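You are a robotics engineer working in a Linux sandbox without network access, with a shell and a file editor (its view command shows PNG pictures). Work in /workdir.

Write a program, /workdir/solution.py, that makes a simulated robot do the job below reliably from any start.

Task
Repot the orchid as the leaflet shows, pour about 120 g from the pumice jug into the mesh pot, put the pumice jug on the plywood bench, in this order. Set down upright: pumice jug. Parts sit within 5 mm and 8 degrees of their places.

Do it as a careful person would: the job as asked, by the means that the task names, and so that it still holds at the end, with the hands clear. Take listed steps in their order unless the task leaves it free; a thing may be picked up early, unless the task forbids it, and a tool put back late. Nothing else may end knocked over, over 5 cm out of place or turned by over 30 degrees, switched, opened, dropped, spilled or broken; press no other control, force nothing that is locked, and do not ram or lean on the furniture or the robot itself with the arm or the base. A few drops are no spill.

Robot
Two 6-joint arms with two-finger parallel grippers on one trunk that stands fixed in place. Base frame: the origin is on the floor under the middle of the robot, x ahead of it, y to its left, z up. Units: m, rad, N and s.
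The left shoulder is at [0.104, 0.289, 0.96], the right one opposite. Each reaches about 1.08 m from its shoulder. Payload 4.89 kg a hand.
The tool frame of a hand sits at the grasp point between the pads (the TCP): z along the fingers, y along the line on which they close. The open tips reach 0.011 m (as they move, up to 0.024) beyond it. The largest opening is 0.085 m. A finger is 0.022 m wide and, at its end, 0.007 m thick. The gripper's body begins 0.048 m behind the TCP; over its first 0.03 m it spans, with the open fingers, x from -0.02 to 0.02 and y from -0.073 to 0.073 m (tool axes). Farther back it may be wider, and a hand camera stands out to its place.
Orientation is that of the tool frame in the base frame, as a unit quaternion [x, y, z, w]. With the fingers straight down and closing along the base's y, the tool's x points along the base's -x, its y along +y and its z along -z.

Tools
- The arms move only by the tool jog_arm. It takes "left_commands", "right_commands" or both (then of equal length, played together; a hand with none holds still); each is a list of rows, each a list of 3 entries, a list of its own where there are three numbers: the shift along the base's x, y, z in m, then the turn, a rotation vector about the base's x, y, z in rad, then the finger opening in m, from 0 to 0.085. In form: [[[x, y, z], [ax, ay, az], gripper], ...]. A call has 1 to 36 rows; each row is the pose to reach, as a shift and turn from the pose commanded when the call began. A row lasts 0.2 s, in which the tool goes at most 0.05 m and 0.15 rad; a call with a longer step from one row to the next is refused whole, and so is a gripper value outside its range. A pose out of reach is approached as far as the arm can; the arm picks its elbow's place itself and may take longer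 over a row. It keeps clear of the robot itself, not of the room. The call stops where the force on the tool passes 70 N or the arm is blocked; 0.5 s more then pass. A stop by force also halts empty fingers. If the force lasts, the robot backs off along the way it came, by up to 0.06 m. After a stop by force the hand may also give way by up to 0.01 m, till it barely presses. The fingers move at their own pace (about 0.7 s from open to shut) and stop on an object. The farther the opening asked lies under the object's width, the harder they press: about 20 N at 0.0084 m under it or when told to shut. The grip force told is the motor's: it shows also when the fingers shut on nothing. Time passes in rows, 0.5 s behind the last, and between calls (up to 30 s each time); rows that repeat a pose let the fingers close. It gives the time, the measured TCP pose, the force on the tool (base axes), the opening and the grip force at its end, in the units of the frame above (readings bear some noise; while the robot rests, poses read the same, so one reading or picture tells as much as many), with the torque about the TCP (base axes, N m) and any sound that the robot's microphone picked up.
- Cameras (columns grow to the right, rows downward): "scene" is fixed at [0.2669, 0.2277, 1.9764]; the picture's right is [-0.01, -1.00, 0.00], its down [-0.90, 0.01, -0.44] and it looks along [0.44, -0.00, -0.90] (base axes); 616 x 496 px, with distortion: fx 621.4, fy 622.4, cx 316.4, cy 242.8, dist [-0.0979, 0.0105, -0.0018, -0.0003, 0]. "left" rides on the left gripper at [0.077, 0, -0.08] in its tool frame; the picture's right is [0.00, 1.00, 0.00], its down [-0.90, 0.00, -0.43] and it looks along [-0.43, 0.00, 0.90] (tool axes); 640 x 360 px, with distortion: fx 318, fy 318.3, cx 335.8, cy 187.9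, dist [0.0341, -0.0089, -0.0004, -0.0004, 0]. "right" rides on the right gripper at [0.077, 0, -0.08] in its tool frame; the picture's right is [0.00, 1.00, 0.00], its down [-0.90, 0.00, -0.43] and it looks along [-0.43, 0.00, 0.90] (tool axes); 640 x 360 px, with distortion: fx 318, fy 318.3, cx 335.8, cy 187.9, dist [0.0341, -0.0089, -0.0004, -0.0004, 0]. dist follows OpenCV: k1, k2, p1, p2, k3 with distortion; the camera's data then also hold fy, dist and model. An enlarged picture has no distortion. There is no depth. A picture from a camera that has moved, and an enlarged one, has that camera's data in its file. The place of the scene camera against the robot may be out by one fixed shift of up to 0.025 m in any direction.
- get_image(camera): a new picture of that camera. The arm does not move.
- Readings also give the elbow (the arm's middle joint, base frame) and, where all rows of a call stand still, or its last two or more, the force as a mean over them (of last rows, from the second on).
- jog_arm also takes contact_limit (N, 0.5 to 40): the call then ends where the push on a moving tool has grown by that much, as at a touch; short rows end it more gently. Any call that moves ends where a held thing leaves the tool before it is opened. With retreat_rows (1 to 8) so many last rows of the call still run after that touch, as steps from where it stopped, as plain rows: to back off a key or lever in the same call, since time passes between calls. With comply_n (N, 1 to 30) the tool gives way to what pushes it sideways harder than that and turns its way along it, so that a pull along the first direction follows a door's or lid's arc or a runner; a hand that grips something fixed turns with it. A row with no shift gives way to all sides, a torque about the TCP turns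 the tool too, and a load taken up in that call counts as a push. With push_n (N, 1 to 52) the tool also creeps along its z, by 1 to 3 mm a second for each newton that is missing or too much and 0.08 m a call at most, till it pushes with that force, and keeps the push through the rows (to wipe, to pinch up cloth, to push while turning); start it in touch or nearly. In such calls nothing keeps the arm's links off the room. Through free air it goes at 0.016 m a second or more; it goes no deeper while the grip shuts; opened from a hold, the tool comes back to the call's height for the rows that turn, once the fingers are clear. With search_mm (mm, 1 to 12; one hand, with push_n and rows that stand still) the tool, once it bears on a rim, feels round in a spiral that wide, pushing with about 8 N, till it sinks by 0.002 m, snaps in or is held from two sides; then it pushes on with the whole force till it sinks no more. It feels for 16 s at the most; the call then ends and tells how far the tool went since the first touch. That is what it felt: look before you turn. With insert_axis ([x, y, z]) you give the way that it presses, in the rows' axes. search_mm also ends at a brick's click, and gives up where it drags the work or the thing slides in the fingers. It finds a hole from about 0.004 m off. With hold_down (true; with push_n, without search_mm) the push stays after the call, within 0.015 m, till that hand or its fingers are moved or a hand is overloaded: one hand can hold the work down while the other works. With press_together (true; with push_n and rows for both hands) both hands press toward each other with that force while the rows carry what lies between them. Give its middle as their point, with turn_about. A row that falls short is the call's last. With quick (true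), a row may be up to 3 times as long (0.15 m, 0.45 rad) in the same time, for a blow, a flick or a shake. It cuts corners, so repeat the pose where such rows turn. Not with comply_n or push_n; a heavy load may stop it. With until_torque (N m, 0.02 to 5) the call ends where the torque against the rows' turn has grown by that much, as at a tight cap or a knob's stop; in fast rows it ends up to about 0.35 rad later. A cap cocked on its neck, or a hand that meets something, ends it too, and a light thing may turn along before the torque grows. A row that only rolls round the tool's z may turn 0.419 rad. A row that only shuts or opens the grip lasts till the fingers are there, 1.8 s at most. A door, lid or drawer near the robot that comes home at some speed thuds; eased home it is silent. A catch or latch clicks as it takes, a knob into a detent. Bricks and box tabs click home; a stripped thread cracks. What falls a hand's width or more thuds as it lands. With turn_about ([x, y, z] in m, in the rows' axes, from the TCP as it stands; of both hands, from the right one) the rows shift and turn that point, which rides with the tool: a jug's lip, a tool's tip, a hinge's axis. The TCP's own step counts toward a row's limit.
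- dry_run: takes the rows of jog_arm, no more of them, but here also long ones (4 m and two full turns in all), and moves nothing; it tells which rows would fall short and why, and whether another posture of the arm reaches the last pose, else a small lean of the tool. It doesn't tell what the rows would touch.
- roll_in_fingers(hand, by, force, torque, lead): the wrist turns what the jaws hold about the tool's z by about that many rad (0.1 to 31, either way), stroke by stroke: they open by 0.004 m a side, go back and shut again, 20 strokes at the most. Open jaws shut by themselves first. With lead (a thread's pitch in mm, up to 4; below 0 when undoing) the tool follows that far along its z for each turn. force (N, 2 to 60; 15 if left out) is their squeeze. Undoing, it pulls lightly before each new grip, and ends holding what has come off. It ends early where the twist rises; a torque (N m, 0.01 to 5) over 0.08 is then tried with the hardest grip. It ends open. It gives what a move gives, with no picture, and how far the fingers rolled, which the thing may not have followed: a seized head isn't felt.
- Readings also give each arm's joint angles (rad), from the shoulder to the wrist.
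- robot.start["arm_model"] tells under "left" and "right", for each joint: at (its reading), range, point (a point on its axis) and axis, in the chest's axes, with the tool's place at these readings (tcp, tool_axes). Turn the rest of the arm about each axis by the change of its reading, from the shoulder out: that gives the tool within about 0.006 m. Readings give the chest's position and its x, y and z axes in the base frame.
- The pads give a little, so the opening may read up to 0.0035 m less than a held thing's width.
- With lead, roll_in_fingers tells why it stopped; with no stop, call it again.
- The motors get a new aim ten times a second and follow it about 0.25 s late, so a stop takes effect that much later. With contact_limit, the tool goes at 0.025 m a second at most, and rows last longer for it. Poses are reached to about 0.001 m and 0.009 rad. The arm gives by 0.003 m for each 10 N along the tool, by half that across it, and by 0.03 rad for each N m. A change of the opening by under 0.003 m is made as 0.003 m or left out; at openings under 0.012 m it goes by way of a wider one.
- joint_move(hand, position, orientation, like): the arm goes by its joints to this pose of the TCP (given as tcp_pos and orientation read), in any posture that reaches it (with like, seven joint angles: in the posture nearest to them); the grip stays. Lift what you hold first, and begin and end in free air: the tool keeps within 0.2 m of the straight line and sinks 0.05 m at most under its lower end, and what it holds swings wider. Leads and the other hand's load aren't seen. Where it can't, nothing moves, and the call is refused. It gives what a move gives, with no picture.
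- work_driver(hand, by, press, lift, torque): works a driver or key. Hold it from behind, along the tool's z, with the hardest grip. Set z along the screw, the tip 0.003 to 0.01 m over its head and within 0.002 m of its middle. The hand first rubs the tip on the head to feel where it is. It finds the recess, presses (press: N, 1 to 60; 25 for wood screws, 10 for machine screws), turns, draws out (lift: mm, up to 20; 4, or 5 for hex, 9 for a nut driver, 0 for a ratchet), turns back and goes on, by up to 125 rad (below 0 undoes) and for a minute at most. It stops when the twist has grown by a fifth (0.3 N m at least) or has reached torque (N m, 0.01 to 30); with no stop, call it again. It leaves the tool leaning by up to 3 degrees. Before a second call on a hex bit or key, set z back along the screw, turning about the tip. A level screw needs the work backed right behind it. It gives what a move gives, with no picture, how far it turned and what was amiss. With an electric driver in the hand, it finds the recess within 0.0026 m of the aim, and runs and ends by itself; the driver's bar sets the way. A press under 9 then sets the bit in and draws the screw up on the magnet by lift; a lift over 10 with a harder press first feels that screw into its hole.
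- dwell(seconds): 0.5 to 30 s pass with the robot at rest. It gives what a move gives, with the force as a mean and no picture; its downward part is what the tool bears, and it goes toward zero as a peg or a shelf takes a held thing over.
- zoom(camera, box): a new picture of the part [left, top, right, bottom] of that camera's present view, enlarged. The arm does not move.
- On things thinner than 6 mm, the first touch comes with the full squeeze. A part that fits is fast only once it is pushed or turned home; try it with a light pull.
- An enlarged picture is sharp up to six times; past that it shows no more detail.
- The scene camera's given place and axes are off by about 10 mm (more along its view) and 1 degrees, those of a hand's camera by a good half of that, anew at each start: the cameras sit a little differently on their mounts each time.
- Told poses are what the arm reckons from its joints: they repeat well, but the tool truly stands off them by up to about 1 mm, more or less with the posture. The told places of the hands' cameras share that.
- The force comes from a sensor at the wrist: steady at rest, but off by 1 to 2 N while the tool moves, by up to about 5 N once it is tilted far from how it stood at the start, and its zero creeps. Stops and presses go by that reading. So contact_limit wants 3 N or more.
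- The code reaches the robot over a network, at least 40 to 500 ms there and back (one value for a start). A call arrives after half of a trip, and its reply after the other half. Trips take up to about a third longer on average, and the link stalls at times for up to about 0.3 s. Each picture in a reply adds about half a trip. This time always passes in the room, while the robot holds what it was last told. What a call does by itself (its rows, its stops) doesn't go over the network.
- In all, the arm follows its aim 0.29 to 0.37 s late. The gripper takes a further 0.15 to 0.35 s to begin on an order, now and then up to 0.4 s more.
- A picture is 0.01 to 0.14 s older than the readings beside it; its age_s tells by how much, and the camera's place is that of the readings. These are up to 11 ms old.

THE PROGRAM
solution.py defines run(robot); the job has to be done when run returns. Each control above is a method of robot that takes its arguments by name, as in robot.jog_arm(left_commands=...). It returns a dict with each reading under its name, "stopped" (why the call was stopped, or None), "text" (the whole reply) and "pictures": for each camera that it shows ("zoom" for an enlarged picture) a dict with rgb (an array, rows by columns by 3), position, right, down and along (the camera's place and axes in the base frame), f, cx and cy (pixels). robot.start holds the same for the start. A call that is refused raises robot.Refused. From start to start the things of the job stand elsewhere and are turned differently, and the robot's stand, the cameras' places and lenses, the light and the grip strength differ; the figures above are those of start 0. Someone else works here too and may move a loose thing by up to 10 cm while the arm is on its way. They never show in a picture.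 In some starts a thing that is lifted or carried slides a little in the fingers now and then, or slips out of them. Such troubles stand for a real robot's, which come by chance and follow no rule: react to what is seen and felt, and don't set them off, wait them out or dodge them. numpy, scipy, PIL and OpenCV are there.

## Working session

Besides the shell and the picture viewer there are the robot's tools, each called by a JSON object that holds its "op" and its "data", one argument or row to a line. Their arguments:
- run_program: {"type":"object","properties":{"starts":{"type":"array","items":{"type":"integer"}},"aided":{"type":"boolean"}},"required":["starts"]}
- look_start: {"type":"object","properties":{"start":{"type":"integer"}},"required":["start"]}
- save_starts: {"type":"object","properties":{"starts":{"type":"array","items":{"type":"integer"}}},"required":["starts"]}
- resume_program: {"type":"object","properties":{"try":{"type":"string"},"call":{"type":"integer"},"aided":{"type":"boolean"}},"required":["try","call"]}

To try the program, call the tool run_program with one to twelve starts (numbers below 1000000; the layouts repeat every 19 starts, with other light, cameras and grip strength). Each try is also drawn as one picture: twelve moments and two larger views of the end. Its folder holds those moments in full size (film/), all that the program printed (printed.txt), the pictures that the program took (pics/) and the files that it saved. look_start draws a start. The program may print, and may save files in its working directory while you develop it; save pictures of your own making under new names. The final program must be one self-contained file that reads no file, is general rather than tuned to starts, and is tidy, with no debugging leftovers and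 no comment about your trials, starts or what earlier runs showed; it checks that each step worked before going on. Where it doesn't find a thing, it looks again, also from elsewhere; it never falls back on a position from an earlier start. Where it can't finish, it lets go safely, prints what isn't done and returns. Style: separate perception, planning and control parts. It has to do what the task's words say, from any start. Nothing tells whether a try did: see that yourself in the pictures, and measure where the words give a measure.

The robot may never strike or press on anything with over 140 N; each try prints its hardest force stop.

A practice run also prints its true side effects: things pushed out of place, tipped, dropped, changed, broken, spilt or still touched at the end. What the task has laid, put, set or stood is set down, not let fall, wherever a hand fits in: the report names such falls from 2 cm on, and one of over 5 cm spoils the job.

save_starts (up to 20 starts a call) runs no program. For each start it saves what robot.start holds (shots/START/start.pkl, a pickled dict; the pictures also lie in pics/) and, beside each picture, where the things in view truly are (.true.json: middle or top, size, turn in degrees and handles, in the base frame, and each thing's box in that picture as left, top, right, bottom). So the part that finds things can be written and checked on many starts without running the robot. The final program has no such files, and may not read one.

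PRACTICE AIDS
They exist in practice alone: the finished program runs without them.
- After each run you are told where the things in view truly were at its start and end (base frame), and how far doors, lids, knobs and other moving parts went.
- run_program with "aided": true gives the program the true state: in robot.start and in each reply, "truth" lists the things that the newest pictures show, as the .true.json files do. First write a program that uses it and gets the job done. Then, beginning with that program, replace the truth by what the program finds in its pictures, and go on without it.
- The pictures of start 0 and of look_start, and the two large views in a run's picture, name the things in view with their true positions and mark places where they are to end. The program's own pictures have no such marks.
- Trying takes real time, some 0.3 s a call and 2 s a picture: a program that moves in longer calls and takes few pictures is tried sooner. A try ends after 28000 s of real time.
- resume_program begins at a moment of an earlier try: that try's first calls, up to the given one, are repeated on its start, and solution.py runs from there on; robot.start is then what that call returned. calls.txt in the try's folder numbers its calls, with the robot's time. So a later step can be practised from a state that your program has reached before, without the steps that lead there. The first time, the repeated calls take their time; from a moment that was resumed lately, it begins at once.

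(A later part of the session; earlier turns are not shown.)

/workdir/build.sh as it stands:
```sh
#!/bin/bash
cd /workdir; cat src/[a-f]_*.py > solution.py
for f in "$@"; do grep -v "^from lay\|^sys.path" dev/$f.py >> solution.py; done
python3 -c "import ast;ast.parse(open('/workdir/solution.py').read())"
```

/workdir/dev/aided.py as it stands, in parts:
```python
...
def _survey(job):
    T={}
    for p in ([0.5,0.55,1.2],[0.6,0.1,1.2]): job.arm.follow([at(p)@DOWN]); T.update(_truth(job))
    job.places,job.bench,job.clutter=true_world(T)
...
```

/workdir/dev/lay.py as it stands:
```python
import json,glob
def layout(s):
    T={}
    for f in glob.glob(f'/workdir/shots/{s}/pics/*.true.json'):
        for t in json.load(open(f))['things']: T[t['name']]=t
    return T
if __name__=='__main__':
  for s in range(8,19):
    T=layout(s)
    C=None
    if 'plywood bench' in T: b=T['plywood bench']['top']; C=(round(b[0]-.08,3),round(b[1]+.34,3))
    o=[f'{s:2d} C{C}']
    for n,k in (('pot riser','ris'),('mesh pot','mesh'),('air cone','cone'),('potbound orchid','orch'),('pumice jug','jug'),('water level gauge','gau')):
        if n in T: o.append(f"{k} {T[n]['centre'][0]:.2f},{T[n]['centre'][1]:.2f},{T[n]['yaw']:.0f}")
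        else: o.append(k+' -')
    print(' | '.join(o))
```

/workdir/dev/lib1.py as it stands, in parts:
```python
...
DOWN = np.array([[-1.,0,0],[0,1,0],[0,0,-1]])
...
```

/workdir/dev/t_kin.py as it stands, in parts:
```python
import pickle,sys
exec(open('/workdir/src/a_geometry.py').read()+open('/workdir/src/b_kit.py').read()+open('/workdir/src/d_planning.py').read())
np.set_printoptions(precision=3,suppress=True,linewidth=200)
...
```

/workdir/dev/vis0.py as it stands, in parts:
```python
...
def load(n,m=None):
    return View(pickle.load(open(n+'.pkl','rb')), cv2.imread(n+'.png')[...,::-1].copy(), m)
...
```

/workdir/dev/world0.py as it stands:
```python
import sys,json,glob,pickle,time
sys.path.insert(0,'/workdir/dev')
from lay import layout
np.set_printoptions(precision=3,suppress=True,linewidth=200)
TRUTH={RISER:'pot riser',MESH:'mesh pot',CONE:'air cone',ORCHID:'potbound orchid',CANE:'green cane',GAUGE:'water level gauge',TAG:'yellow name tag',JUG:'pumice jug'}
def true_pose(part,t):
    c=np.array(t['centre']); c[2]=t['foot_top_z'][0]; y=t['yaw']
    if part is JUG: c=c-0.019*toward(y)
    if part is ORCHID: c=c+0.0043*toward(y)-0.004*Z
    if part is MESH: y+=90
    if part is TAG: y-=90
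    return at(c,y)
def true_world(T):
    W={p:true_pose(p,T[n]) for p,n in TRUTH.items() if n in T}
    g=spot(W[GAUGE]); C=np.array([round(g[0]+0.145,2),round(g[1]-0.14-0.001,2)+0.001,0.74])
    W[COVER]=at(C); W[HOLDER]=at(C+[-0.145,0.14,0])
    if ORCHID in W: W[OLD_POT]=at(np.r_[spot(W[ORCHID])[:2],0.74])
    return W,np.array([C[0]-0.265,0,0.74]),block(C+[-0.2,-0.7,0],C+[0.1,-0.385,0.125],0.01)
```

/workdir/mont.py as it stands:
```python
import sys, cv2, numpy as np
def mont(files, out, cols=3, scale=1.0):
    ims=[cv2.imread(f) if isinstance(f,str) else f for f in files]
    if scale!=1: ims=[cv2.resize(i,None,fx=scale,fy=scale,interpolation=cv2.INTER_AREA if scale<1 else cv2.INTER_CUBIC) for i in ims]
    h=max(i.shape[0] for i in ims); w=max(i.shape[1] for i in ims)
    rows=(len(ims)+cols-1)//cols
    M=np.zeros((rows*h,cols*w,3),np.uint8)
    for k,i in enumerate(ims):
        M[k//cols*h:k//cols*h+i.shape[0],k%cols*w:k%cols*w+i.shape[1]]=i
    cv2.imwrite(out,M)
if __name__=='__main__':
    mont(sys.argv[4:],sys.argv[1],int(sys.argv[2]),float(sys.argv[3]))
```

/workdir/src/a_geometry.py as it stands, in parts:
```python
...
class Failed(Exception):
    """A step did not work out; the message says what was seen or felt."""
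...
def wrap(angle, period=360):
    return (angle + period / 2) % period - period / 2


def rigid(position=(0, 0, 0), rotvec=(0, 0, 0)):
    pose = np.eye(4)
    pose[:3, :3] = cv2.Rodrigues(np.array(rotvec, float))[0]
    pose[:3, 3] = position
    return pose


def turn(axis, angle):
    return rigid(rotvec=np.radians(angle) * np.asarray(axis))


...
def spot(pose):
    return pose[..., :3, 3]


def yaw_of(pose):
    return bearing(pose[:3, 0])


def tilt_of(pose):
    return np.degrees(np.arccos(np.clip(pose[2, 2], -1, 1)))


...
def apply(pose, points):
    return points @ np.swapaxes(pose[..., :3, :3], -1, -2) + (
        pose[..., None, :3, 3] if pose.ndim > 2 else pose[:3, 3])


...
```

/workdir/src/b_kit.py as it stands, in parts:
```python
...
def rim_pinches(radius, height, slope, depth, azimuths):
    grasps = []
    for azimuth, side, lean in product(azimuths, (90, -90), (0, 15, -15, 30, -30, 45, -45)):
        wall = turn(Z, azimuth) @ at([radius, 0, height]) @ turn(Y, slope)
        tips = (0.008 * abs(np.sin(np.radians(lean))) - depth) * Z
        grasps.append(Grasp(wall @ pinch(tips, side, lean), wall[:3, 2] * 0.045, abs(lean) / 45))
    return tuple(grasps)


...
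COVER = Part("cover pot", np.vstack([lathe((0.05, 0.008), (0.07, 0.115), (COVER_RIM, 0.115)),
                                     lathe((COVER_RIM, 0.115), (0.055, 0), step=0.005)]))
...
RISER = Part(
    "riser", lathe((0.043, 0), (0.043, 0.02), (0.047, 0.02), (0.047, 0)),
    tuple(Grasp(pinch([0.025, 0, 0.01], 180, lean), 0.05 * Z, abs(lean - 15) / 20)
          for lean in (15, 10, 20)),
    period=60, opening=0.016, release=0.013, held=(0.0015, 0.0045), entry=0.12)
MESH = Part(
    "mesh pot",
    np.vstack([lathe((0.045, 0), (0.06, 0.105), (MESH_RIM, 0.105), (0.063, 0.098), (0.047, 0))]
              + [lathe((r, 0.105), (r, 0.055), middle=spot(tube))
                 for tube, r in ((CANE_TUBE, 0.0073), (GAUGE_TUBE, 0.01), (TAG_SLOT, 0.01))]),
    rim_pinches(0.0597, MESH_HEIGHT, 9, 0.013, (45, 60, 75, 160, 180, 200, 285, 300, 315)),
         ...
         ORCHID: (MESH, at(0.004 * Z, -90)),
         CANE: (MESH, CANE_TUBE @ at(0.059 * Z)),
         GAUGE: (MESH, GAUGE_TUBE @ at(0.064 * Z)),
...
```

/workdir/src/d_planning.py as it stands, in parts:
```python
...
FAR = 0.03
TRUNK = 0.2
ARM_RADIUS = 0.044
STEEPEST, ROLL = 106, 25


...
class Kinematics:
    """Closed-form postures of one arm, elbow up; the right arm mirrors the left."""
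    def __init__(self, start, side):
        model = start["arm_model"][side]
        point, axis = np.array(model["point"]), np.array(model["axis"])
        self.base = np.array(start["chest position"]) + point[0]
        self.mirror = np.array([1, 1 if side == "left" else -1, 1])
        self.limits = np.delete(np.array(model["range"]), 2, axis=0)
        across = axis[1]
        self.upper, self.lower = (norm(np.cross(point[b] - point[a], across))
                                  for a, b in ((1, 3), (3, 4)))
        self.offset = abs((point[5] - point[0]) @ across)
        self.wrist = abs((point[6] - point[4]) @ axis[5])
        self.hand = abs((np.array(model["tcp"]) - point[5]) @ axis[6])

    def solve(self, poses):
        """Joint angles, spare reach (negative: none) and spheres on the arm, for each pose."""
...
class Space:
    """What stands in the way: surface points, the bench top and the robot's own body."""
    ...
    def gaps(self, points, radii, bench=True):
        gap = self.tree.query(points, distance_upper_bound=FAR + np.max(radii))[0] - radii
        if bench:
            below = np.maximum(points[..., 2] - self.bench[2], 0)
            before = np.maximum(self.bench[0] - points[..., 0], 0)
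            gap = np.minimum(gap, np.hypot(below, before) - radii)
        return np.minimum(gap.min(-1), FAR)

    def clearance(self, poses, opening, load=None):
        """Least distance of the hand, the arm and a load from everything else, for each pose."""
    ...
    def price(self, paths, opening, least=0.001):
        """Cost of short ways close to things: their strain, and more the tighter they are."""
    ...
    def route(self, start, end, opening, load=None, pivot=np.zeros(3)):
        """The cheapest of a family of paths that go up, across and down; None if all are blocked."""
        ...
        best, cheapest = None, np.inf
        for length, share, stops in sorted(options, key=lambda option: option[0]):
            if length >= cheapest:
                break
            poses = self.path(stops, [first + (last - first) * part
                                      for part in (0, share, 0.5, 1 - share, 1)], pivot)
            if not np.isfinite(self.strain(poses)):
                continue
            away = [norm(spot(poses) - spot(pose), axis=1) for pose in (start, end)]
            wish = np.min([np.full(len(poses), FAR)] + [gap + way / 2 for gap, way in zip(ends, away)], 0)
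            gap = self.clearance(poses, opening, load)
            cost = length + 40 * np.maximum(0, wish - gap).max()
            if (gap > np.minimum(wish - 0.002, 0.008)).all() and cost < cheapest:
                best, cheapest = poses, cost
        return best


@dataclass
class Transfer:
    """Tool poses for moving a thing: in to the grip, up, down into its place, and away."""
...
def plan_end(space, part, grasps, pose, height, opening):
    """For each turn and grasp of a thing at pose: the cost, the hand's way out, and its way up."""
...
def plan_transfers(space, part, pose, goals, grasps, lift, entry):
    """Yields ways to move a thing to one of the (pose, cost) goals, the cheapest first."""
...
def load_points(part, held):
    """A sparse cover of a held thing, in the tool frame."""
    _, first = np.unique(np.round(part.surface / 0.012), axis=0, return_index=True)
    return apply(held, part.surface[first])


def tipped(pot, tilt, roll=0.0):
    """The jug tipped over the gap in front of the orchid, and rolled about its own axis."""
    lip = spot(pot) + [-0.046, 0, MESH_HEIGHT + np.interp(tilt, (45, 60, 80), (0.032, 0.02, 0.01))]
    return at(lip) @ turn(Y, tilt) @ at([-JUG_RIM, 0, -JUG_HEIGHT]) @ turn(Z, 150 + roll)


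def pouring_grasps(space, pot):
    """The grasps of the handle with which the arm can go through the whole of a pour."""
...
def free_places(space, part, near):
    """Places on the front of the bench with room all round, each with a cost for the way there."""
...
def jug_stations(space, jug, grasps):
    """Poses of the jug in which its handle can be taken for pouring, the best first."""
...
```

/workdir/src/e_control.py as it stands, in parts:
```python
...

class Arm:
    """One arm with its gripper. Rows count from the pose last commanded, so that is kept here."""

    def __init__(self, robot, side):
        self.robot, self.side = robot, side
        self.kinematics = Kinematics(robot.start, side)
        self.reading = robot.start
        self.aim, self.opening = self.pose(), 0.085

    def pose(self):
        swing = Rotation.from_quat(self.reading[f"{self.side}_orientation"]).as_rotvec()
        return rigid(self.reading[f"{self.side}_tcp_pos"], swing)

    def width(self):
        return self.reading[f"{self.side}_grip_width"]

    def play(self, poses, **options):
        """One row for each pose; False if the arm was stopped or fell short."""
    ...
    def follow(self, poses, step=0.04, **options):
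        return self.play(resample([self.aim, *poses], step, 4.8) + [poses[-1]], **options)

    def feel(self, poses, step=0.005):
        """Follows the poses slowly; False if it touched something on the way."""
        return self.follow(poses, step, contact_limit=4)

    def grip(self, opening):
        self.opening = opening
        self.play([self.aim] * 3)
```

View /tmp/a.png

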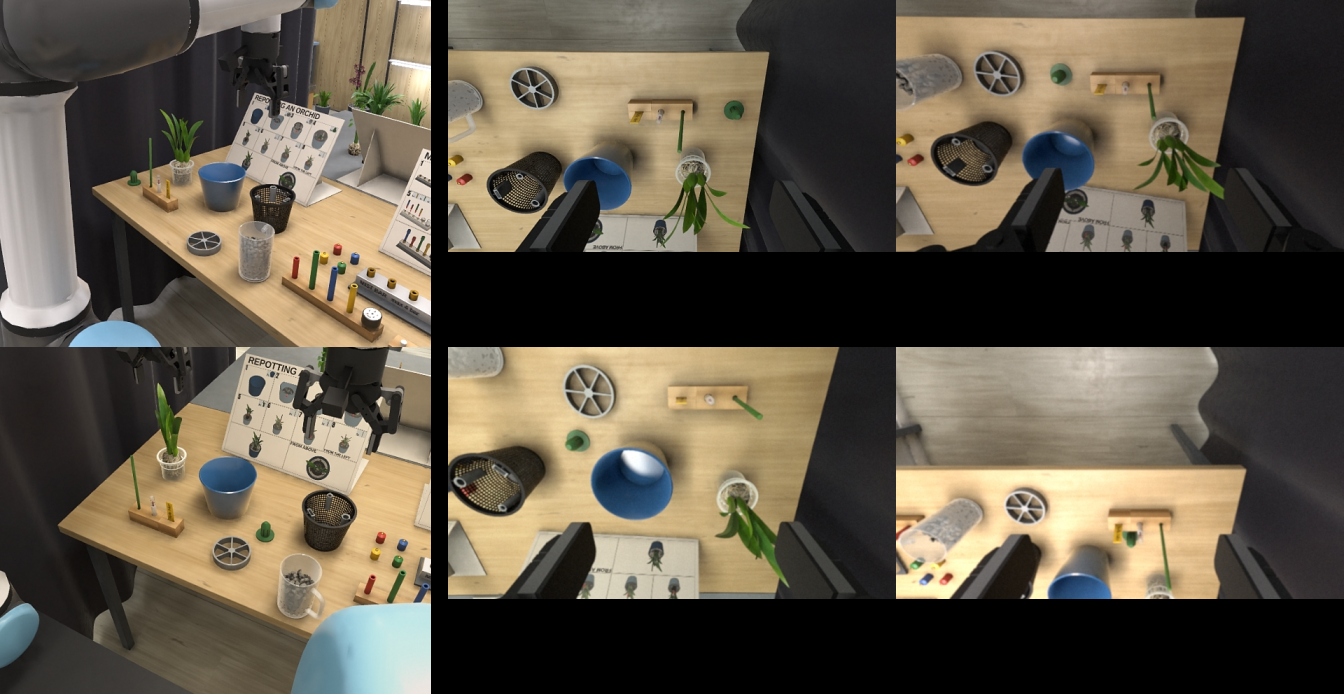

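```bash
cd /workdir; python3 - <<'E'
p=open('src/d_planning.py').read()
p=p.replace('''            gap = np.minimum(gap, np.hypot(below, before) - radii)
''','''            beside = self.bench[1] + OVERHANG - points[..., 1]
            gap = np.minimum(gap, np.minimum(np.hypot(below, before), beside) - radii)
''').replace("ARM_RADIUS = 0.044\n","ARM_RADIUS = 0.044\nOVERHANG = 0.06\n")
open('src/d_planning.py','w').write(p)
p=open('dev/world0.py').read()
p=p.replace("np.array([C[0]-0.265,0,0.74])","np.array([C[0]-0.265,C[1]+0.374,0.74])")
open('dev/world0.py','w').write(p)
p=open('dev/aided.py').read()
p=p.replace("for p in ([0.5,0.55,1.2],[0.6,0.1,1.2])","for p in ([0.55,0.35,1.2],[0.6,0.1,1.2])")
open('dev/aided.py','w').write(p)
k=open('src/b_kit.py').read()
k=k.replace("CANE_TUBE @ at(0.059 * Z)","CANE_TUBE @ at(0.064 * Z)")
open('src/b_kit.py','w').write(k)
E
cat > dev/t_dbg.py <<'E'
exec(''.join(open(f'/workdir/{f}.py').read() for f in ('src/a_geometry','src/b_kit','src/d_planning','dev/world0')))
st=pickle.load(open(f'/workdir/shots/0/start.pkl','rb')); K=Kinematics(st,'left'); W,bench,cl=true_world(layout(0)); C=W[COVER]
W[RISER]=C@at(0.008*Z,90)
sp=Space(K,bench,[cl]+[apply(P,p.surface) for p,P in W.items() if p is not MESH]); wh=Space(K,bench,[cl]+[apply(P,p.surface) for p,P in W.items()])
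start=at([0.86,0.275,0.83],-30)@turn(Y,-10)@DOWN
for pl in islice(plan_transfers(sp,MESH,W[MESH],[(C@at(0.028*Z),0)],MESH.grasps,MESH.lift,MESH.entry),20):
    print(yaw_of(pl.lift[0]@DOWN).round(),180-tilt_of(pl.lift[0]).round(),K.solve(pl.approach)[1].min().round(3),sp.route(pl.lift[-1],pl.entry[0],0.007,load_points(MESH,pl.held),spot(pl.held)) is not None, wh.route(start,pl.approach[0],0.024) is not None, wh.clearance(np.array([start,pl.approach[0]]),0.024))
E
python3 dev/t_dbg.py
```

```text
(no output)
```

```bash
cd /workdir; sed -i 's/(0, 15, -15, 30, -30, 45, -45))/(0, 15, -15, 30, -30, 45, -45, 55, -55))/' src/b_kit.py; cat >> dev/t_dbg.py <<'E'
from itertools import product
names=list(product((45, 60, 75, 160, 180, 200, 285, 300, 315),(90,-90),(0,15,-15,30,-30,45,-45,55,-55)))
c,o,u=plan_end(sp,MESH,MESH.grasps,W[MESH],0.03,0.024); c2=plan_end(sp,MESH,MESH.grasps,C@at(0.028*Z),0.105,0.016)[0]
print(yaw_of(W[MESH]),[(n,round(a,1),round(b,1)) for n,a,b in zip(names,c[0].tolist(),c2[0].tolist()) if a<np.inf])
E
python3 dev/t_dbg.py
```

```text
25.999999999999996 [((45, -90, -45), 0.4, inf), ((45, -90, -55), 1.3, inf), ((60, 90, 45), 0.2, inf), ((60, 90, 55), 1.9, inf), ((60, -90, -45), 0.0, inf), ((60, -90, -55), 1.7, inf), ((75, 90, 45), 0.0, inf), ((75, 90, 55), 0.0, inf), ((75, -90, -45), 0.0, inf), ((75, -90, -55), 0.0, inf), ((180, 90, -30), 1.8, inf), ((180, 90, -45), 0.0, inf), ((180, 90, -55), 0.0, inf), ((180, -90, 30), 1.8, inf), ((180, -90, 45), 0.0, inf), ((180, -90, 55), 0.0, inf), ((200, 90, -45), 0.0, inf), ((200, 90, -55), 0.7, inf), ((200, -90, 45), 0.0, inf), ((200, -90, 55), 0.7, inf)]
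```

```bash
cd /workdir; grep -h "jug" runs/023_start2/log.txt | cut -c1-100; sed -n '160,176p' runs/023_start2/calls.txt | tr '\n' ';'
cat > dev/resume.py <<'E'

def shot(robot,name,P,half,cam='scene'):
    c=robot.get_image(camera=cam)['pictures'][cam]
    d=np.array(P)-c['position']; z=d@c['along']; x=c['cx']+c['f']*(d@c['right'])/z; y=c['cy']+c['f']*(d@c['down'])/z
    H,W=c['rgb'].shape[:2]; hh=min(max(half*c['f']/z,H/12),H/2); hw=hh*W/H; x=np.clip(x,hw,W-hw); y=np.clip(y,hh,H-hh)
    cv2.imwrite(name+'.png',robot.zoom(camera=cam,box=[int(x-hw),int(y-hh),int(x+hw),int(y+hh)])['pictures']['zoom']['rgb'][...,::-1])
def resumed(robot):
    if 'arm_model' not in robot.start: robot.start['arm_model']=ARM_MODEL
    job=Job(robot)
    if robot.start['left_finger_force']>5: job.arm.opening=0.0
    else: job.arm.opening=min(0.085,robot.start['left_grip_width'])
    return job
def look_pose(P, eye, up):
    al=np.array(P,float)-eye; al/=np.linalg.norm(al); dn=-np.array(up,float); dn-=al*(dn@al); dn/=np.linalg.norm(dn); rt=np.cross(dn,al)
    a=np.radians(25.6); M=np.column_stack([[0,1,0],[-np.cos(a),0,-np.sin(a)],[-np.sin(a),0,np.cos(a)]])
    T=np.eye(4); T[:3,:3]=np.column_stack([rt,dn,al])@M.T; T[:3,3]=np.array(eye)-T[:3,:3]@[0.077,0,-0.08]; return T
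E
python3 - <<'E'
import pickle
st=pickle.load(open('/workdir/shots/2/start.pkl','rb'))
open('/workdir/dev/resume.py','a').write('ARM_MODEL='+repr(st['arm_model'])+'\n')
E
cat > dev/x1.py <<'E'

def run(robot):
    job=resumed(robot); a=job.arm; pot=at([0.78,0.161,0.768])
    tool=min((g.tool for g in JUG_BY_HANDLE.grasps),key=lambda t:norm(tipped(pot,70)@t-a.aim))
    job.helper.follow([at([0.5,-0.2,1.2])@DOWN,look_pose(spot(pot)+[-0.04,0,0.1],spot(pot)+[-0.08,-0.25,0.27],Z)])
    roll=0;k=0
    for t in (80,85,88,90,92,94,96,98,100,100,100,100):
        for r in (ROLL,-ROLL):
            a.play([tipped(pot,t,x)@tool for x in np.linspace(roll,r,11)[1:]]); roll=r
        shot(robot,f'p{k:02d}',spot(pot)+[-0.04,0,0.11],0.075,'right'); k+=1
    a.follow([tipped(pot,t)@tool for t in (100,80,60,45)])
    shot(robot,f'p{k:02d}',spot(pot)+[-0.02,0,0.1],0.075,'right')
    a.follow([at([-0.1,0,0.05])@a.aim])
    job.helper.follow([look_pose(spot(pot)+[-0.0,0,0.1],spot(pot)+[-0.12,-0.08,0.36],X)]); shot(robot,'q',spot(pot)+[0,0,0.1],0.08,'right')
E
./build.sh world0 aided resume x1
```

```text
   pumice jug lifted w 0.0103 err [-0.3  0.2  0.1] yaw 0 tilt 0 t 323
   pumice jug carried w 0.0103 err [ 47.1  -2.1 -40.9] yaw 0 tilt 45 t 330
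   pumice jug 70 w 0.0103 err [ 62.3  -6.6 -53.7] yaw 0 tilt 70 t 334
   pumice jug carried w 0.0103 err [-0.2  1.1 -0.8] yaw 1 tilt 0 t 344
   pumice jug seated [ 0.1  0.1 -0.2] w 0.0103 err [ 0.4  1.  -0.4] yaw 1 tilt 0 t 351
pumice jug PLACED err [1.  1.3 0. ] yaw 1 tilt 0 t 357
160 313.2 s jog_arm;161 313.6 s get_image;162 314.0 s get_image;163 317.9 s jog_arm;164 320.1 s jog_arm;165 322.6 s jog_arm;166 322.9 s get_image;167 323.3 s get_image;168 330.4 s jog_arm;169 330.7 s get_image;170 331.1 s get_image;171 333.8 s jog_arm;172 334.1 s get_image;173 334.4 s get_image;174 337.2 s jog_arm;175 344.3 s jog_arm;176 344.6 s get_image;
```

{"op": "resume_program", "data": {
  "try": "023_start2",
  "call": 171
}}

```text
start 2: the program crashed; ended at 342 s after 2 calls; force stops 0; side effects: rp jug tipped; mb riser blue is still touched; rp jug is still touched; picture: runs/025_start2/film.png
truly, at the start (base frame, m): pot riser middle [0.613, 0.027, 0.75], turned -88.0 degrees; mesh pot middle [0.849, -0.107, 0.793], turned -166.0 degrees; air cone middle [0.916, 0.288, 0.764], turned 63.0 degrees; potbound orchid middle [0.735, 0.388, 0.869], turned -103.0 degrees; green cane middle [0.638, 0.348, 0.846], turned -90.0 degrees; water level gauge middle [0.635, 0.301, 0.791], turned -90.0 degrees; yellow name tag middle [0.636, 0.251, 0.791], turned -90.0 degrees; pumice jug middle [0.636, -0.101, 0.803], turned 180.0 degrees; plywood bench top [0.86, -0.179, 0.74], turned -90.0 degrees; outgrown clear pot middle [0.734, 0.384, 0.776], turned -103.0 degrees; glazed cover pot middle [0.78, 0.161, 0.798], turned -90.0 degrees; green riser middle [0.65, -0.306, 0.807], turned -90.0 degrees; red riser middle [0.65, -0.254, 0.784], turned -90.0 degrees
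truly, at the end (base frame, m): pot riser middle [0.78, 0.16, 0.758], turned -90.0 degrees; mesh pot middle [0.78, 0.161, 0.821], turned -91.0 degrees; air cone middle [0.78, 0.162, 0.796], turned 60.0 degrees; potbound orchid middle [0.781, 0.167, 0.902], turned -88.0 degrees; green cane middle [0.827, 0.16, 0.932], turned -90.0 degrees; water level gauge middle [0.759, 0.121, 0.877], turned -90.0 degrees; yellow name tag middle [0.758, 0.203, 0.887], turned -152.0 degrees; pumice jug middle [0.655, 0.171, 0.922], turned 121.0 degrees; plywood bench top [0.86, -0.179, 0.74], turned -90.0 degrees; glazed cover pot middle [0.78, 0.161, 0.798], turned -90.0 degrees; outgrown clear pot middle [0.734, 0.385, 0.776], turned -103.0 degrees; yellow mist nozzle middle [0.78, -0.244, 0.755], turned -90.0 degrees; red mist nozzle middle [0.84, -0.244, 0.755], turned -90.0 degrees; blue mist nozzle middle [0.84, -0.299, 0.755], turned -90.0 degrees; leaflet middle [1.076, 0.173, 0.873], turned -86.0 degrees
Traceback (most recent call last):
  File "solution.py", line 764, in run
    a.play([tipped(pot,t,x)@tool for x in np.linspace(roll,r,11)[1:]]); roll=r
    ~~~~~~^^^^^^^^^^^^^^^^^^^^^^^^^^^^^^^^^^^^^^^^^^^^^^^^^^^^^^^^^^^^
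  File "solution.py", line 556, in play
    self.reading = self.robot.jog_arm(**{f"{self.side}_commands": rows}, **options)
                   ~~~~~~~~~~~~~~~~~~^^^^^^^^^^^^^^^^^^^^^^^^^^^^^^^^^^^^^^^^^^^^^^
Refused: row 1 steps farther than a row can; nothing moved
```

```bash
cd /workdir; sed -i 's/spot(pot)+\[-0.08,-0.25,0.27\],Z)\])/spot(pot)+[-0.08,-0.25,0.27],-Z)]); a.follow([tipped(pot,80)@tool])/; s/\[-0.12,-0.08,0.36\],X)/[-0.14,-0.08,0.36],-X)/' dev/x1.py; ./build.sh world0 aided resume x1
```

```text
(no output)
```

{"op": "resume_program", "data": {
  "try": "023_start2",
  "call": 171
}}

```text
start 2: the program ran to its end; ended at 438 s after 57 calls; force stops 0; side effects: rp jug tipped; rp jug is still touched; picture: runs/026_start2/film.png
truly, at the start (base frame, m): pot riser middle [0.613, 0.027, 0.75], turned -88.0 degrees; mesh pot middle [0.849, -0.107, 0.793], turned -166.0 degrees; air cone middle [0.916, 0.288, 0.764], turned 63.0 degrees; potbound orchid middle [0.735, 0.388, 0.869], turned -103.0 degrees; green cane middle [0.638, 0.348, 0.846], turned -90.0 degrees; water level gauge middle [0.635, 0.301, 0.791], turned -90.0 degrees; yellow name tag middle [0.636, 0.251, 0.791], turned -90.0 degrees; pumice jug middle [0.636, -0.101, 0.803], turned 180.0 degrees; plywood bench top [0.86, -0.179, 0.74], turned -90.0 degrees; outgrown clear pot middle [0.734, 0.384, 0.776], turned -103.0 degrees; glazed cover pot middle [0.78, 0.161, 0.798], turned -90.0 degrees; green riser middle [0.65, -0.306, 0.807], turned -90.0 degrees; red riser middle [0.65, -0.254, 0.784], turned -90.0 degrees
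truly, at the end (base frame, m): pot riser middle [0.78, 0.16, 0.758], turned -90.0 degrees; mesh pot middle [0.78, 0.161, 0.821], turned -91.0 degrees; potbound orchid middle [0.783, 0.166, 0.902], turned -88.0 degrees; green cane middle [0.827, 0.16, 0.932], turned -90.0 degrees; water level gauge middle [0.759, 0.121, 0.877], turned -90.0 degrees; yellow name tag middle [0.759, 0.204, 0.887], turned -149.0 degrees; pumice jug middle [0.552, 0.18, 0.948], turned 156.0 degrees; plywood bench top [0.86, -0.179, 0.74], turned -90.0 degrees; glazed cover pot middle [0.78, 0.161, 0.798], turned -90.0 degrees; outgrown clear pot middle [0.734, 0.385, 0.776], turned -103.0 degrees; leaflet middle [1.076, 0.173, 0.873], turned -86.0 degrees
```

```bash
cd /workdir; d=$(ls -d runs/0*_start2 | tail -1); python3 mont.py /tmp/a.png 3 0.7 $d/p0{2,4,5,6,7,8}.png $d/p11.png $d/p12.png $d/q.png
```

```text
(no output)
```

View /tmp/a.png

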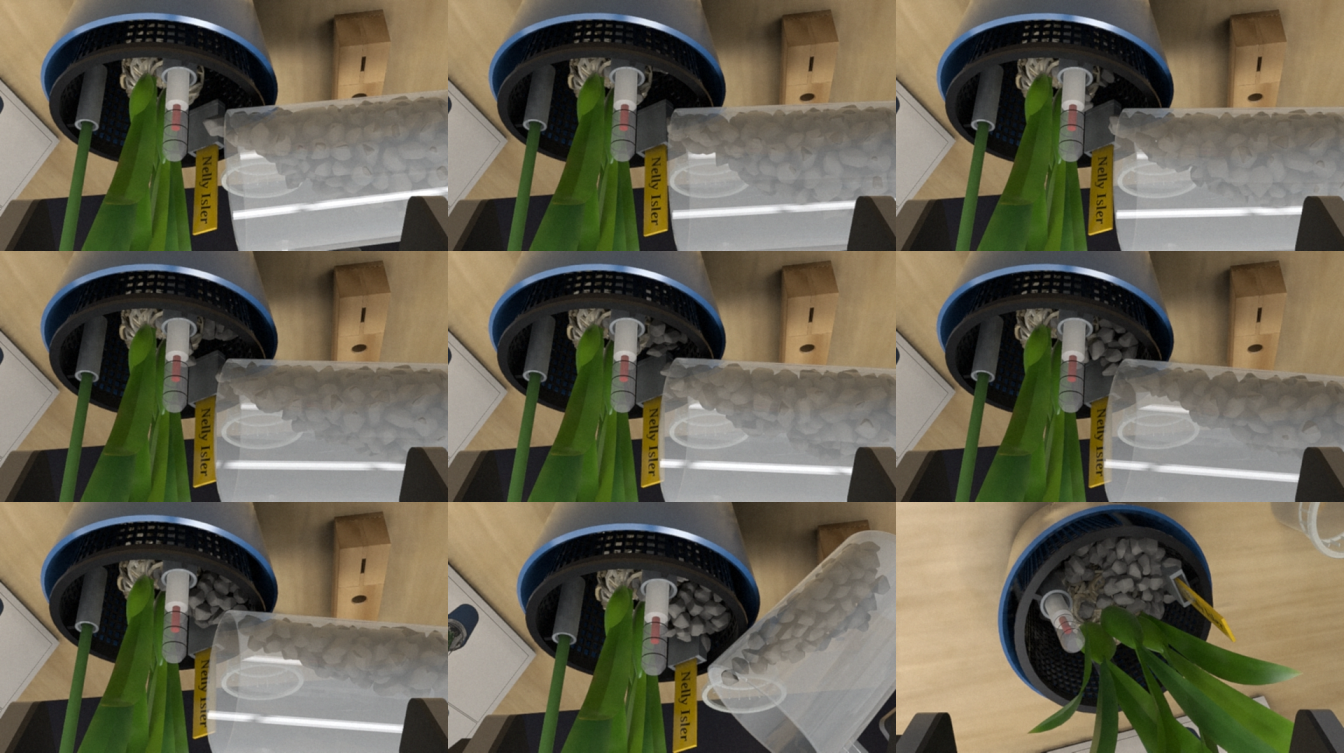

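```bash
cd /workdir; cat > dev/x2.py <<'E'

def run(robot):
    job=resumed(robot); a=job.arm; pot=at([0.78,0.161,0.768])
    tool=min((g.tool for g in JUG_BY_HANDLE.grasps),key=lambda t:norm((tipped(pot,45)@t-a.aim)[:3,:3]))
    pot=at([0.66,0.05,0.76])
    a.follow([tipped(pot,t)@tool for t in (45,60,80,100,120,135,135,135,135,135,100,45)])
E
./build.sh world0 aided resume x2
```

```text
(no output)
```

{"op": "resume_program", "data": {
  "try": "023_start2",
  "call": 168
}}

```text
start 2: the program ran to its end; ended at 343 s after 2 calls; force stops 0; side effects: rp jug tipped; spilled 185 ml or g; rp jug is still touched; something was spilt; picture: runs/027_start2/film.png
truly, at the start (base frame, m): pot riser middle [0.613, 0.027, 0.75], turned -88.0 degrees; mesh pot middle [0.849, -0.107, 0.793], turned -166.0 degrees; air cone middle [0.916, 0.288, 0.764], turned 63.0 degrees; potbound orchid middle [0.735, 0.388, 0.869], turned -103.0 degrees; green cane middle [0.638, 0.348, 0.846], turned -90.0 degrees; water level gauge middle [0.635, 0.301, 0.791], turned -90.0 degrees; yellow name tag middle [0.636, 0.251, 0.791], turned -90.0 degrees; pumice jug middle [0.636, -0.101, 0.803], turned 180.0 degrees; plywood bench top [0.86, -0.179, 0.74], turned -90.0 degrees; outgrown clear pot middle [0.734, 0.384, 0.776], turned -103.0 degrees; glazed cover pot middle [0.78, 0.161, 0.798], turned -90.0 degrees; green riser middle [0.65, -0.306, 0.807], turned -90.0 degrees; red riser middle [0.65, -0.254, 0.784], turned -90.0 degrees
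truly, at the end (base frame, m): pot riser middle [0.78, 0.16, 0.758], turned -90.0 degrees; mesh pot middle [0.78, 0.161, 0.821], turned -91.0 degrees; air cone middle [0.78, 0.162, 0.796], turned 60.0 degrees; potbound orchid middle [0.781, 0.167, 0.902], turned -88.0 degrees; green cane middle [0.827, 0.16, 0.932], turned -90.0 degrees; water level gauge middle [0.759, 0.121, 0.877], turned -90.0 degrees; yellow name tag middle [0.758, 0.203, 0.887], turned -152.0 degrees; pumice jug middle [0.529, 0.059, 0.894], turned 141.0 degrees; plywood bench top [0.86, -0.179, 0.74], turned -90.0 degrees; glazed cover pot middle [0.78, 0.161, 0.798], turned -90.0 degrees; red riser middle [0.65, -0.254, 0.784], turned -90.0 degrees; outgrown clear pot middle [0.734, 0.385, 0.776], turned -103.0 degrees; green riser middle [0.65, -0.306, 0.807], turned -90.0 degrees
```

```bash
cd /workdir; tail -8 runs/026_start2/calls.txt | tr '\n' ';'
```

```text
221 423.8 s zoom;222 429.2 s jog_arm;223 429.4 s get_image;224 429.8 s zoom;225 431.7 s jog_arm;226 436.5 s jog_arm;227 436.8 s get_image;228 437.2 s zoom;
```

{"op": "resume_program", "data": {
  "try": "026_start2",
  "call": 225
}}

```text
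start 2: the program ran to its end; ended at 444 s after 2 calls; force stops 0; side effects: rp jug tipped; spilled 56 ml or g; rp jug is still touched; something was spilt; picture: runs/028_start2/film.png
truly, at the start (base frame, m): pot riser middle [0.613, 0.027, 0.75], turned -88.0 degrees; mesh pot middle [0.849, -0.107, 0.793], turned -166.0 degrees; air cone middle [0.916, 0.288, 0.764], turned 63.0 degrees; potbound orchid middle [0.735, 0.388, 0.869], turned -103.0 degrees; green cane middle [0.638, 0.348, 0.846], turned -90.0 degrees; water level gauge middle [0.635, 0.301, 0.791], turned -90.0 degrees; yellow name tag middle [0.636, 0.251, 0.791], turned -90.0 degrees; pumice jug middle [0.636, -0.101, 0.803], turned 180.0 degrees; plywood bench top [0.86, -0.179, 0.74], turned -90.0 degrees; outgrown clear pot middle [0.734, 0.384, 0.776], turned -103.0 degrees; glazed cover pot middle [0.78, 0.161, 0.798], turned -90.0 degrees; green riser middle [0.65, -0.306, 0.807], turned -90.0 degrees; red riser middle [0.65, -0.254, 0.784], turned -90.0 degrees
truly, at the end (base frame, m): mesh pot middle [0.78, 0.161, 0.821], turned -91.0 degrees; potbound orchid middle [0.783, 0.166, 0.902], turned -89.0 degrees; green cane middle [0.827, 0.16, 0.932], turned -90.0 degrees; water level gauge middle [0.759, 0.121, 0.877], turned -90.0 degrees; yellow name tag middle [0.759, 0.204, 0.887], turned -149.0 degrees; pumice jug middle [0.533, 0.069, 0.89], turned 156.0 degrees; plywood bench top [0.86, -0.179, 0.74], turned -90.0 degrees; glazed cover pot middle [0.78, 0.161, 0.798], turned -90.0 degrees; red riser middle [0.65, -0.254, 0.784], turned -90.0 degrees; yellow mist nozzle middle [0.78, -0.244, 0.755], turned -90.0 degrees; red mist nozzle middle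 [0.84, -0.244, 0.755], turned -90.0 degrees; green riser middle [0.65, -0.306, 0.807], turned -90.0 degrees; green mist nozzle middle [0.78, -0.299, 0.755], turned -90.0 degrees; outgrown clear pot middle [0.734, 0.385, 0.776], turned -103.0 degrees; blue mist nozzle middle [0.84, -0.299, 0.755], turned -90.0 degrees; leaflet middle [1.076, 0.173, 0.873], turned -86.0 degrees
```

View /workdir/runs/026_start2/q.png

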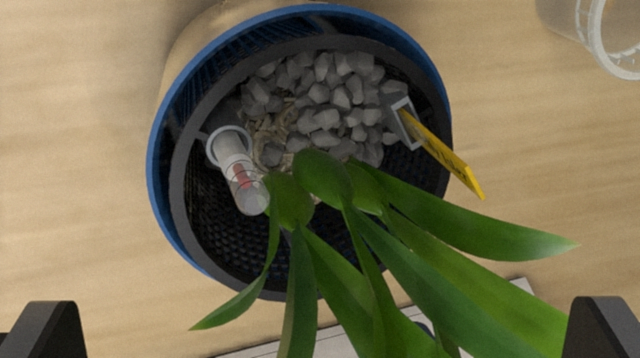

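```bash
cd /workdir; cat > src/c_perception.py <<'E'


# ======================================================================================
# Perception
# ======================================================================================

class View:
    """A picture with its camera; mount corrects the camera's told pose (shift, rotation vector)."""

    def __init__(self, picture, mount):
        self.rgb = picture["rgb"]
        self.told = rigid(picture["position"], Rotation.from_matrix(
            np.column_stack([picture[axis] for axis in ("right", "down", "along")])).as_rotvec())
        self.focal = np.array([picture["f"], picture.get("fy", picture["f"])])
        self.centre = np.array([picture["cx"], picture["cy"]])
        self.lens = picture.get("dist", np.zeros(5))
        self.remount(mount)

    def remount(self, mount):
        self.pose = self.told @ rigid(mount[:3], mount[3:])

    def project(self, points):
        local = (points - spot(self.pose)) @ self.pose[:3, :3]
        x, y = np.moveaxis(np.clip(local[..., :2] / np.maximum(local[..., 2:], 1e-3), -1.5, 1.5), -1, 0)
        k1, k2, p1, p2, _ = self.lens
        r2 = x * x + y * y
        gain = 1 + r2 * (k1 + r2 * k2) + 2 * (p1 * y + p2 * x)
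        return np.stack([x * gain + p2 * r2, y * gain + p1 * r2], -1) * self.focal + self.centre
E
python3 - <<'E'
p=open('/workdir/src/d_planning.py').read()
p=p.replace('''            away = [norm(spot(poses) - spot(pose), axis=1) for pose in (start, end)]
''','''            away = [norm(spot(poses) + poses[:, :3, :3] @ pivot - stop, axis=1) for stop in (a, b)]
''')
p=p.replace('''@dataclass
class Transfer:''','''def viewpoints(space, blockers, camera, target, distance, heading, slant, spin=0):
    """Tool poses that aim the hand's camera at target, the nearest to the wish first.

    The camera looks toward heading, slant away from straight down, and is rolled by spin."""
    overhead = turn(Z, -90) @ DOWN
    changes = np.array(list(product((0, 20, -20, 45, -45, 80, -80), (0, 10, -10, 20, 30),
                                    (0, 40, -40, 90, -90), (0, 0.05))))
    eyes = np.array([at(target, heading + swing) @ turn(Y, -slant - tip)
                     @ at((distance + back) * Z, spin + roll) @ overhead
                     for swing, tip, roll, back in changes])
    tools = eyes @ inv(camera)
    sight = target + (spot(eyes) - target)[:, None] * np.linspace(0.1, 1, 19)[:, None]
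    cost = (abs(changes) @ [1 / 40, 1 / 15, 1 / 90, 8] + space.price(tools[:, None], 0.085, 0.02)
            + 6 * (1 - blockers.gaps(sight, 0.0, bench=False) / FAR))
    return [tools[k] for k in np.argsort(cost)[:8] if np.isfinite(cost[k])]


@dataclass
class Transfer:''')
open('/workdir/src/d_planning.py','w').write(p)
p=open('/workdir/src/e_control.py').read()
p=p.replace('''        self.aim, self.opening = self.pose(), 0.085
''','''        self.aim, self.opening = self.pose(), 0.085
        self.mount = np.zeros(6)
        self.finder = self.picture()
        self.camera = inv(self.pose()) @ self.finder.told
''').replace('''class Arm:
    """One arm with its gripper.''','''class Arm:
    """One arm with its gripper and camera.''')
p+='''
    def picture(self):
        return View(self.robot.get_image(camera=self.side)["pictures"][self.side], self.mount)

    def close_up(self, points):
        """An enlarged picture that takes in the points."""
        self.finder.pose = self.pose() @ self.camera
        pixels, size = self.finder.project(points), np.array(self.finder.rgb.shape[1::-1])
        half = size * np.clip(((np.ptp(pixels, axis=0) + 36) / size).max(), 1 / 5, 1) / 2
        middle = np.clip((pixels.min(0) + pixels.max(0)) / 2, half, size - half)
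        box = np.r_[middle - half, middle + half].astype(int).tolist()
        return View(self.robot.zoom(camera=self.side, box=box)["pictures"]["zoom"], self.mount)
'''
open('/workdir/src/e_control.py','w').write(p)
E
cat > src/f_job.py <<'E'


# ======================================================================================
# The job
# ======================================================================================

PARKED = at([0.45, -0.45, 1.2]) @ DOWN
SURVEY = [at(place, yaw) @ DOWN for place, yaw in (
    ([0.5, 0.3, 1.22], 0), ([0.76, 0.27, 1.16], 15), ([0.76, 0.03, 1.14], -20), ([0.52, 0.0, 1.22], -10))]
# Views for measuring the camera's mount: what to look at, heading, slant and spin.
CALIBRATION = ((RISER, 0, 10, 0), (RISER, 70, 35, 0), (RISER, -70, 35, 0), (RISER, -20, 30, -110),
               (COVER, 0, 45, 0), (COVER, 0, 20, 70))
# Views for measuring a thing: distance, and the heading and slant of each.
LOOKS = {COVER: (0.28, (0, 20)), RISER: (0.26, (0, 12)), MESH: (0.24, (0, 20)), CONE: (0.24, (0, 15)),
         ORCHID: (0.34, (45, 35), (-30, 35)), CANE: (0.28, (45, 40), (-30, 40)),
         GAUGE: (0.2, (30, 40), (-35, 40)), TAG: (0.2, (30, 40), (-35, 40)), JUG: (0.28, (0, 20))}


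class Job:
    def __init__(self, robot):
        self.robot = robot
        self.arm, self.helper = Arm(robot, "left"), Arm(robot, "right")
        self.places = {}
        self.bench, self.clutter = None, None

    def space(self, arm, *without):
        clouds = [apply(pose, part.surface) for part, pose in self.places.items() if part not in without]
        return Space(arm.kinematics, self.bench, clouds + [self.clutter])

    def seat(self, part):
        host, place = SEATS[part]
        return self.places[host] @ place

    def travel(self, arm, way):
        if not arm.follow([*way[::2], way[-1]]):
            raise Failed(f"stopped on the way {arm.reading['stopped']} {spot(arm.pose())} {spot(way[-1])}")

    def view(self, part, distance, heading, slant, spin=0):
        arm, space = self.arm, self.space(self.arm)
        points = apply(self.places[part], part.surface)
        target = (points.min(0) + points.max(0)) / 2
        blockers = self.space(arm, part, COVER, MESH, HOLDER, OLD_POT, RISER, CONE)
        for pose in viewpoints(space, blockers, arm.camera, target, distance, heading, slant, spin):
            way = space.route(arm.aim, pose, max(arm.opening, 0.01))
            if way is not None:
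                self.travel(arm, way)
                arm.grip(0.085)
                return arm.close_up(points)
        raise Failed(f"no way to look at the {part.name}")

    def look(self, part):
        distance, *sides = LOOKS[part]
        self.measure(part, [self.view(part, distance, *side) for side in sides], "look")

    def choose(self, part, goals, style):
        """The cheapest transfer that the hand can get to and carry out, with the way to it."""
        space, whole = self.space(self.arm, part), self.space(self.arm)
        for plan in islice(plan_transfers(space, style, self.places[part], goals, style.grasps, style.lift, style.entry), 20):
            if space.route(plan.lift[-1], plan.entry[0], style.held[1], load_points(part, plan.held),
                           spot(plan.held)) is not None:
                way = whole.route(self.arm.aim, plan.approach[0], style.opening)
                if way is not None:
                    return plan, way
        return None

    def holds(self, part):
        return part.held[0] <= self.arm.width() <= part.held[1]

    def take(self, part, goals, style=None):
        arm, style = self.arm, style or part
        choice = self.choose(part, goals, style)
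        if choice is None and part is MESH:
            choice = self.choose(part, [(goals[0][0] @ turn(Z, a), abs(a) / 100) for a in (30, -30, 60, -60, 100, -100)], style)
        elif choice is None and part is CONE:
            choice = self.choose(part, [(at(p), c) for p, c in sorted(free_places(self.space(arm, part), part, self.bench * [1, 0, 1] + [0.15, 0.1, 0]), key=lambda r: r[1])[:3]], style)
        if choice is None:
            raise Failed(f"no way to move the {part.name}")
        plan, way = choice
        arm.opening = style.opening
        self.travel(arm, way)
        before = self.places[part]
        self.measure(part, [arm.close_up(apply(before, part.surface))], "near")
        shift = self.places[part] @ inv(before)
        if norm(spot(self.places[part]) - spot(before)) > 0.004:
            log("MOVED", part.name, spot(self.places[part]) - spot(before))
            return self.take(part, goals, style)
        if not arm.feel(shift @ plan.approach):
            raise Failed("touched on the way in")
        arm.grip(style.squeeze)
        if not self.holds(style):
            self.measure(part, [arm.picture()], "lost")
            raise Failed(f"gripped {part.name} {arm.width()}")
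        if not arm.follow(shift @ plan.lift, 0.01) or not self.holds(style):
            self.measure(part, [arm.picture()], "lost")
            raise Failed(f"lost {part.name} lifting {arm.reading['stopped']} {spot(arm.pose()) - spot(plan.lift[0])}")
        self.in_hand(part, plan.held, "lifted")
        return plan

    def carry(self, part, held, pose):
        arm = self.arm
        way = self.space(arm, part).route(arm.aim, pose, arm.width() + 0.002, load_points(part, held), spot(held))
        if way is None:
            raise Failed("no way to carry")
        self.travel(arm, way)
        self.in_hand(part, held, "carried")

    def put(self, part, plan, style=None):
        arm, style = self.arm, style or part
        self.carry(part, plan.held, plan.entry[0])
        seat = plan.entry[-1]
        if arm.feel([*plan.entry[:-1], at(0.005 * Z) @ seat]):
            arm.feel([at(-0.008 * Z) @ seat], 0.001)
        self.in_hand(part, plan.held, f"seated {(spot(arm.pose()) - spot(seat)) * 1000}")
        arm.grip(style.release)
        arm.follow(plan.retreat, 0.01)
        self.places[part] = plan.goal
        self.verify(part)

    def fetch_jug(self):
        space = self.space(self.arm, JUG)
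        grasps = pouring_grasps(space, self.places[MESH])
        style = replace(JUG_BY_HANDLE, grasps=grasps)
        if plan_end(space, style, grasps, self.places[JUG], style.lift, style.opening)[0].min() > 1:
            self.put(JUG, self.take(JUG, jug_stations(space, self.places[JUG], grasps)[:8]))
            self.look(JUG)
        return self.take(JUG, [(self.places[JUG], 0)], style)

    def run(self):
        self.helper.follow([PARKED])
        views = []
        for pose in SURVEY:
            self.arm.follow([pose])
            views.append(self.arm.picture())
        self.read_bench(views)
        self.calibrate([(part, self.view(part, 0.26, *side)) for part, *side in CALIBRATION])
        for part in SEATS:
            for attempt in range(3):
                self.look(part)
                error = inv(self.seat(part)) @ self.places[part]
                if norm(spot(error)) < 0.005 and abs(wrap(yaw_of(error), part.period)) < 7.6:
                    break
                near = norm(spot(error)) < 0.02
                style = replace(part, lift=0.004, entry=0.004) if near else part
                self.put(part, self.take(part, [(self.seat(part), 0)], style), style)
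        self.look(JUG)
        plan = self.fetch_jug()
        self.pour(plan)
        self.put(JUG, plan, JUG_BY_HANDLE)


def run(robot):
    try:
        Job(robot).run()
    except Failed as failure:
        print("Not done:", failure)
E
cat > dev/aided.py <<'E'

def log(*a):
    with open('log.txt','a') as f: print(*a,file=f)
_n=[0]
def _save(job,kind,name,views,**more):
    _n[0]+=1
    pack=[dict(png=cv2.imencode('.png',v.rgb)[1],told=v.told,focal=v.focal,centre=v.centre,lens=v.lens) for v in views]
    pickle.dump(dict(kind=kind,name=name,views=pack,places={p.name:P for p,P in job.places.items()},truth=dict(_T),tool=job.arm.pose(),width=job.arm.width(),**more),open(f'd{_n[0]:03d}_{kind}_{name.replace(" ","")}.pkl','wb'))
_T={}
def _truth(job):
    T={t['name']:t for t in job.robot.get_image(camera='left')['truth']}; _T.update(T); return T
_pic=Arm.picture
def _picture(arm):
    r=arm.robot.get_image(camera=arm.side); _T.update({t['name']:t for t in r['truth']}); return View(r['pictures'][arm.side],arm.mount)
Arm.picture=_picture
def _read_bench(job,views):
    job.places,job.bench,job.clutter=true_world(_T); _save(job,'survey','all',views)
def _calibrate(job,pairs): _save(job,'calib','all',[v for p,v in pairs],parts=[p.name for p,v in pairs])
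def _measure(job,part,views,kind):
    T=_truth(job); _save(job,kind,part.name,views)
    for p,n in TRUTH.items():
        if n in T:
            P=true_pose(p,T[n])
            if norm(spot(P)-spot(job.places[p]))>0.008: log('   (differs',p.name,(spot(P)-spot(job.places[p]))*1000,'yaw',round(wrap(yaw_of(P)-yaw_of(job.places[p]))),'tilt',T[n]['tilt'],'t',round(job.arm.reading['time']),'at',kind,part.name,')')
            if p is part:
                if p is CANE and P[2,3]<0.75:
                    hole=spot(job.places[HOLDER])+[0,0.05,0.02]; d=np.array(T[n]['centre'])-hole; d/=norm(d); P=rigid(np.array(T[n]['centre'])-0.1*d,np.cross(Z,d))
                job.places[p]=P
    t=T.get('glazed cover pot')
    if t and norm(np.array(t['centre'][:2])-spot(job.places[COVER])[:2])>0.004: log('   (differs cover',t['centre'],spot(job.places[COVER]))
def _err(part,t,E):
    P=true_pose(part,t)
    if part is CANE: return ((np.array(t['centre'])-apply(E,0.1*Z))*1000).round(1),'tilt',t['tilt']
    return ((spot(P)-spot(E))*1000).round(1),'yaw',round(wrap(yaw_of(P)-yaw_of(E),part.period)),'tilt',t['tilt']
def _in_hand(job,part,held,tag):
    _T.pop(TRUTH[part],None); views=[job.arm.picture()]
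    if 'seated' not in tag: views.append(job.arm.close_up(apply(job.arm.pose()@held,part.surface))); _save(job,tag,part.name,views,held=held)
    t=_T.get(TRUTH[part])
    if t: log('  ',part.name,tag,'w',job.arm.width(),'err',*_err(part,t,job.arm.pose()@held),'t',round(job.arm.reading['time']))
def _verify(job,part):
    T=_truth(job); t=T.get(TRUTH[part]); E=job.places[part]
    if t: log(part.name,'PLACED err',*_err(part,t,E),'t',round(job.arm.reading['time']))
def _pour(job,plan): pass
Job.read_bench,Job.calibrate,Job.measure,Job.in_hand,Job.verify,Job.pour=_read_bench,_calibrate,_measure,_in_hand,_verify,_pour
E
./build.sh world0 aided
```

```text
(no output)
```

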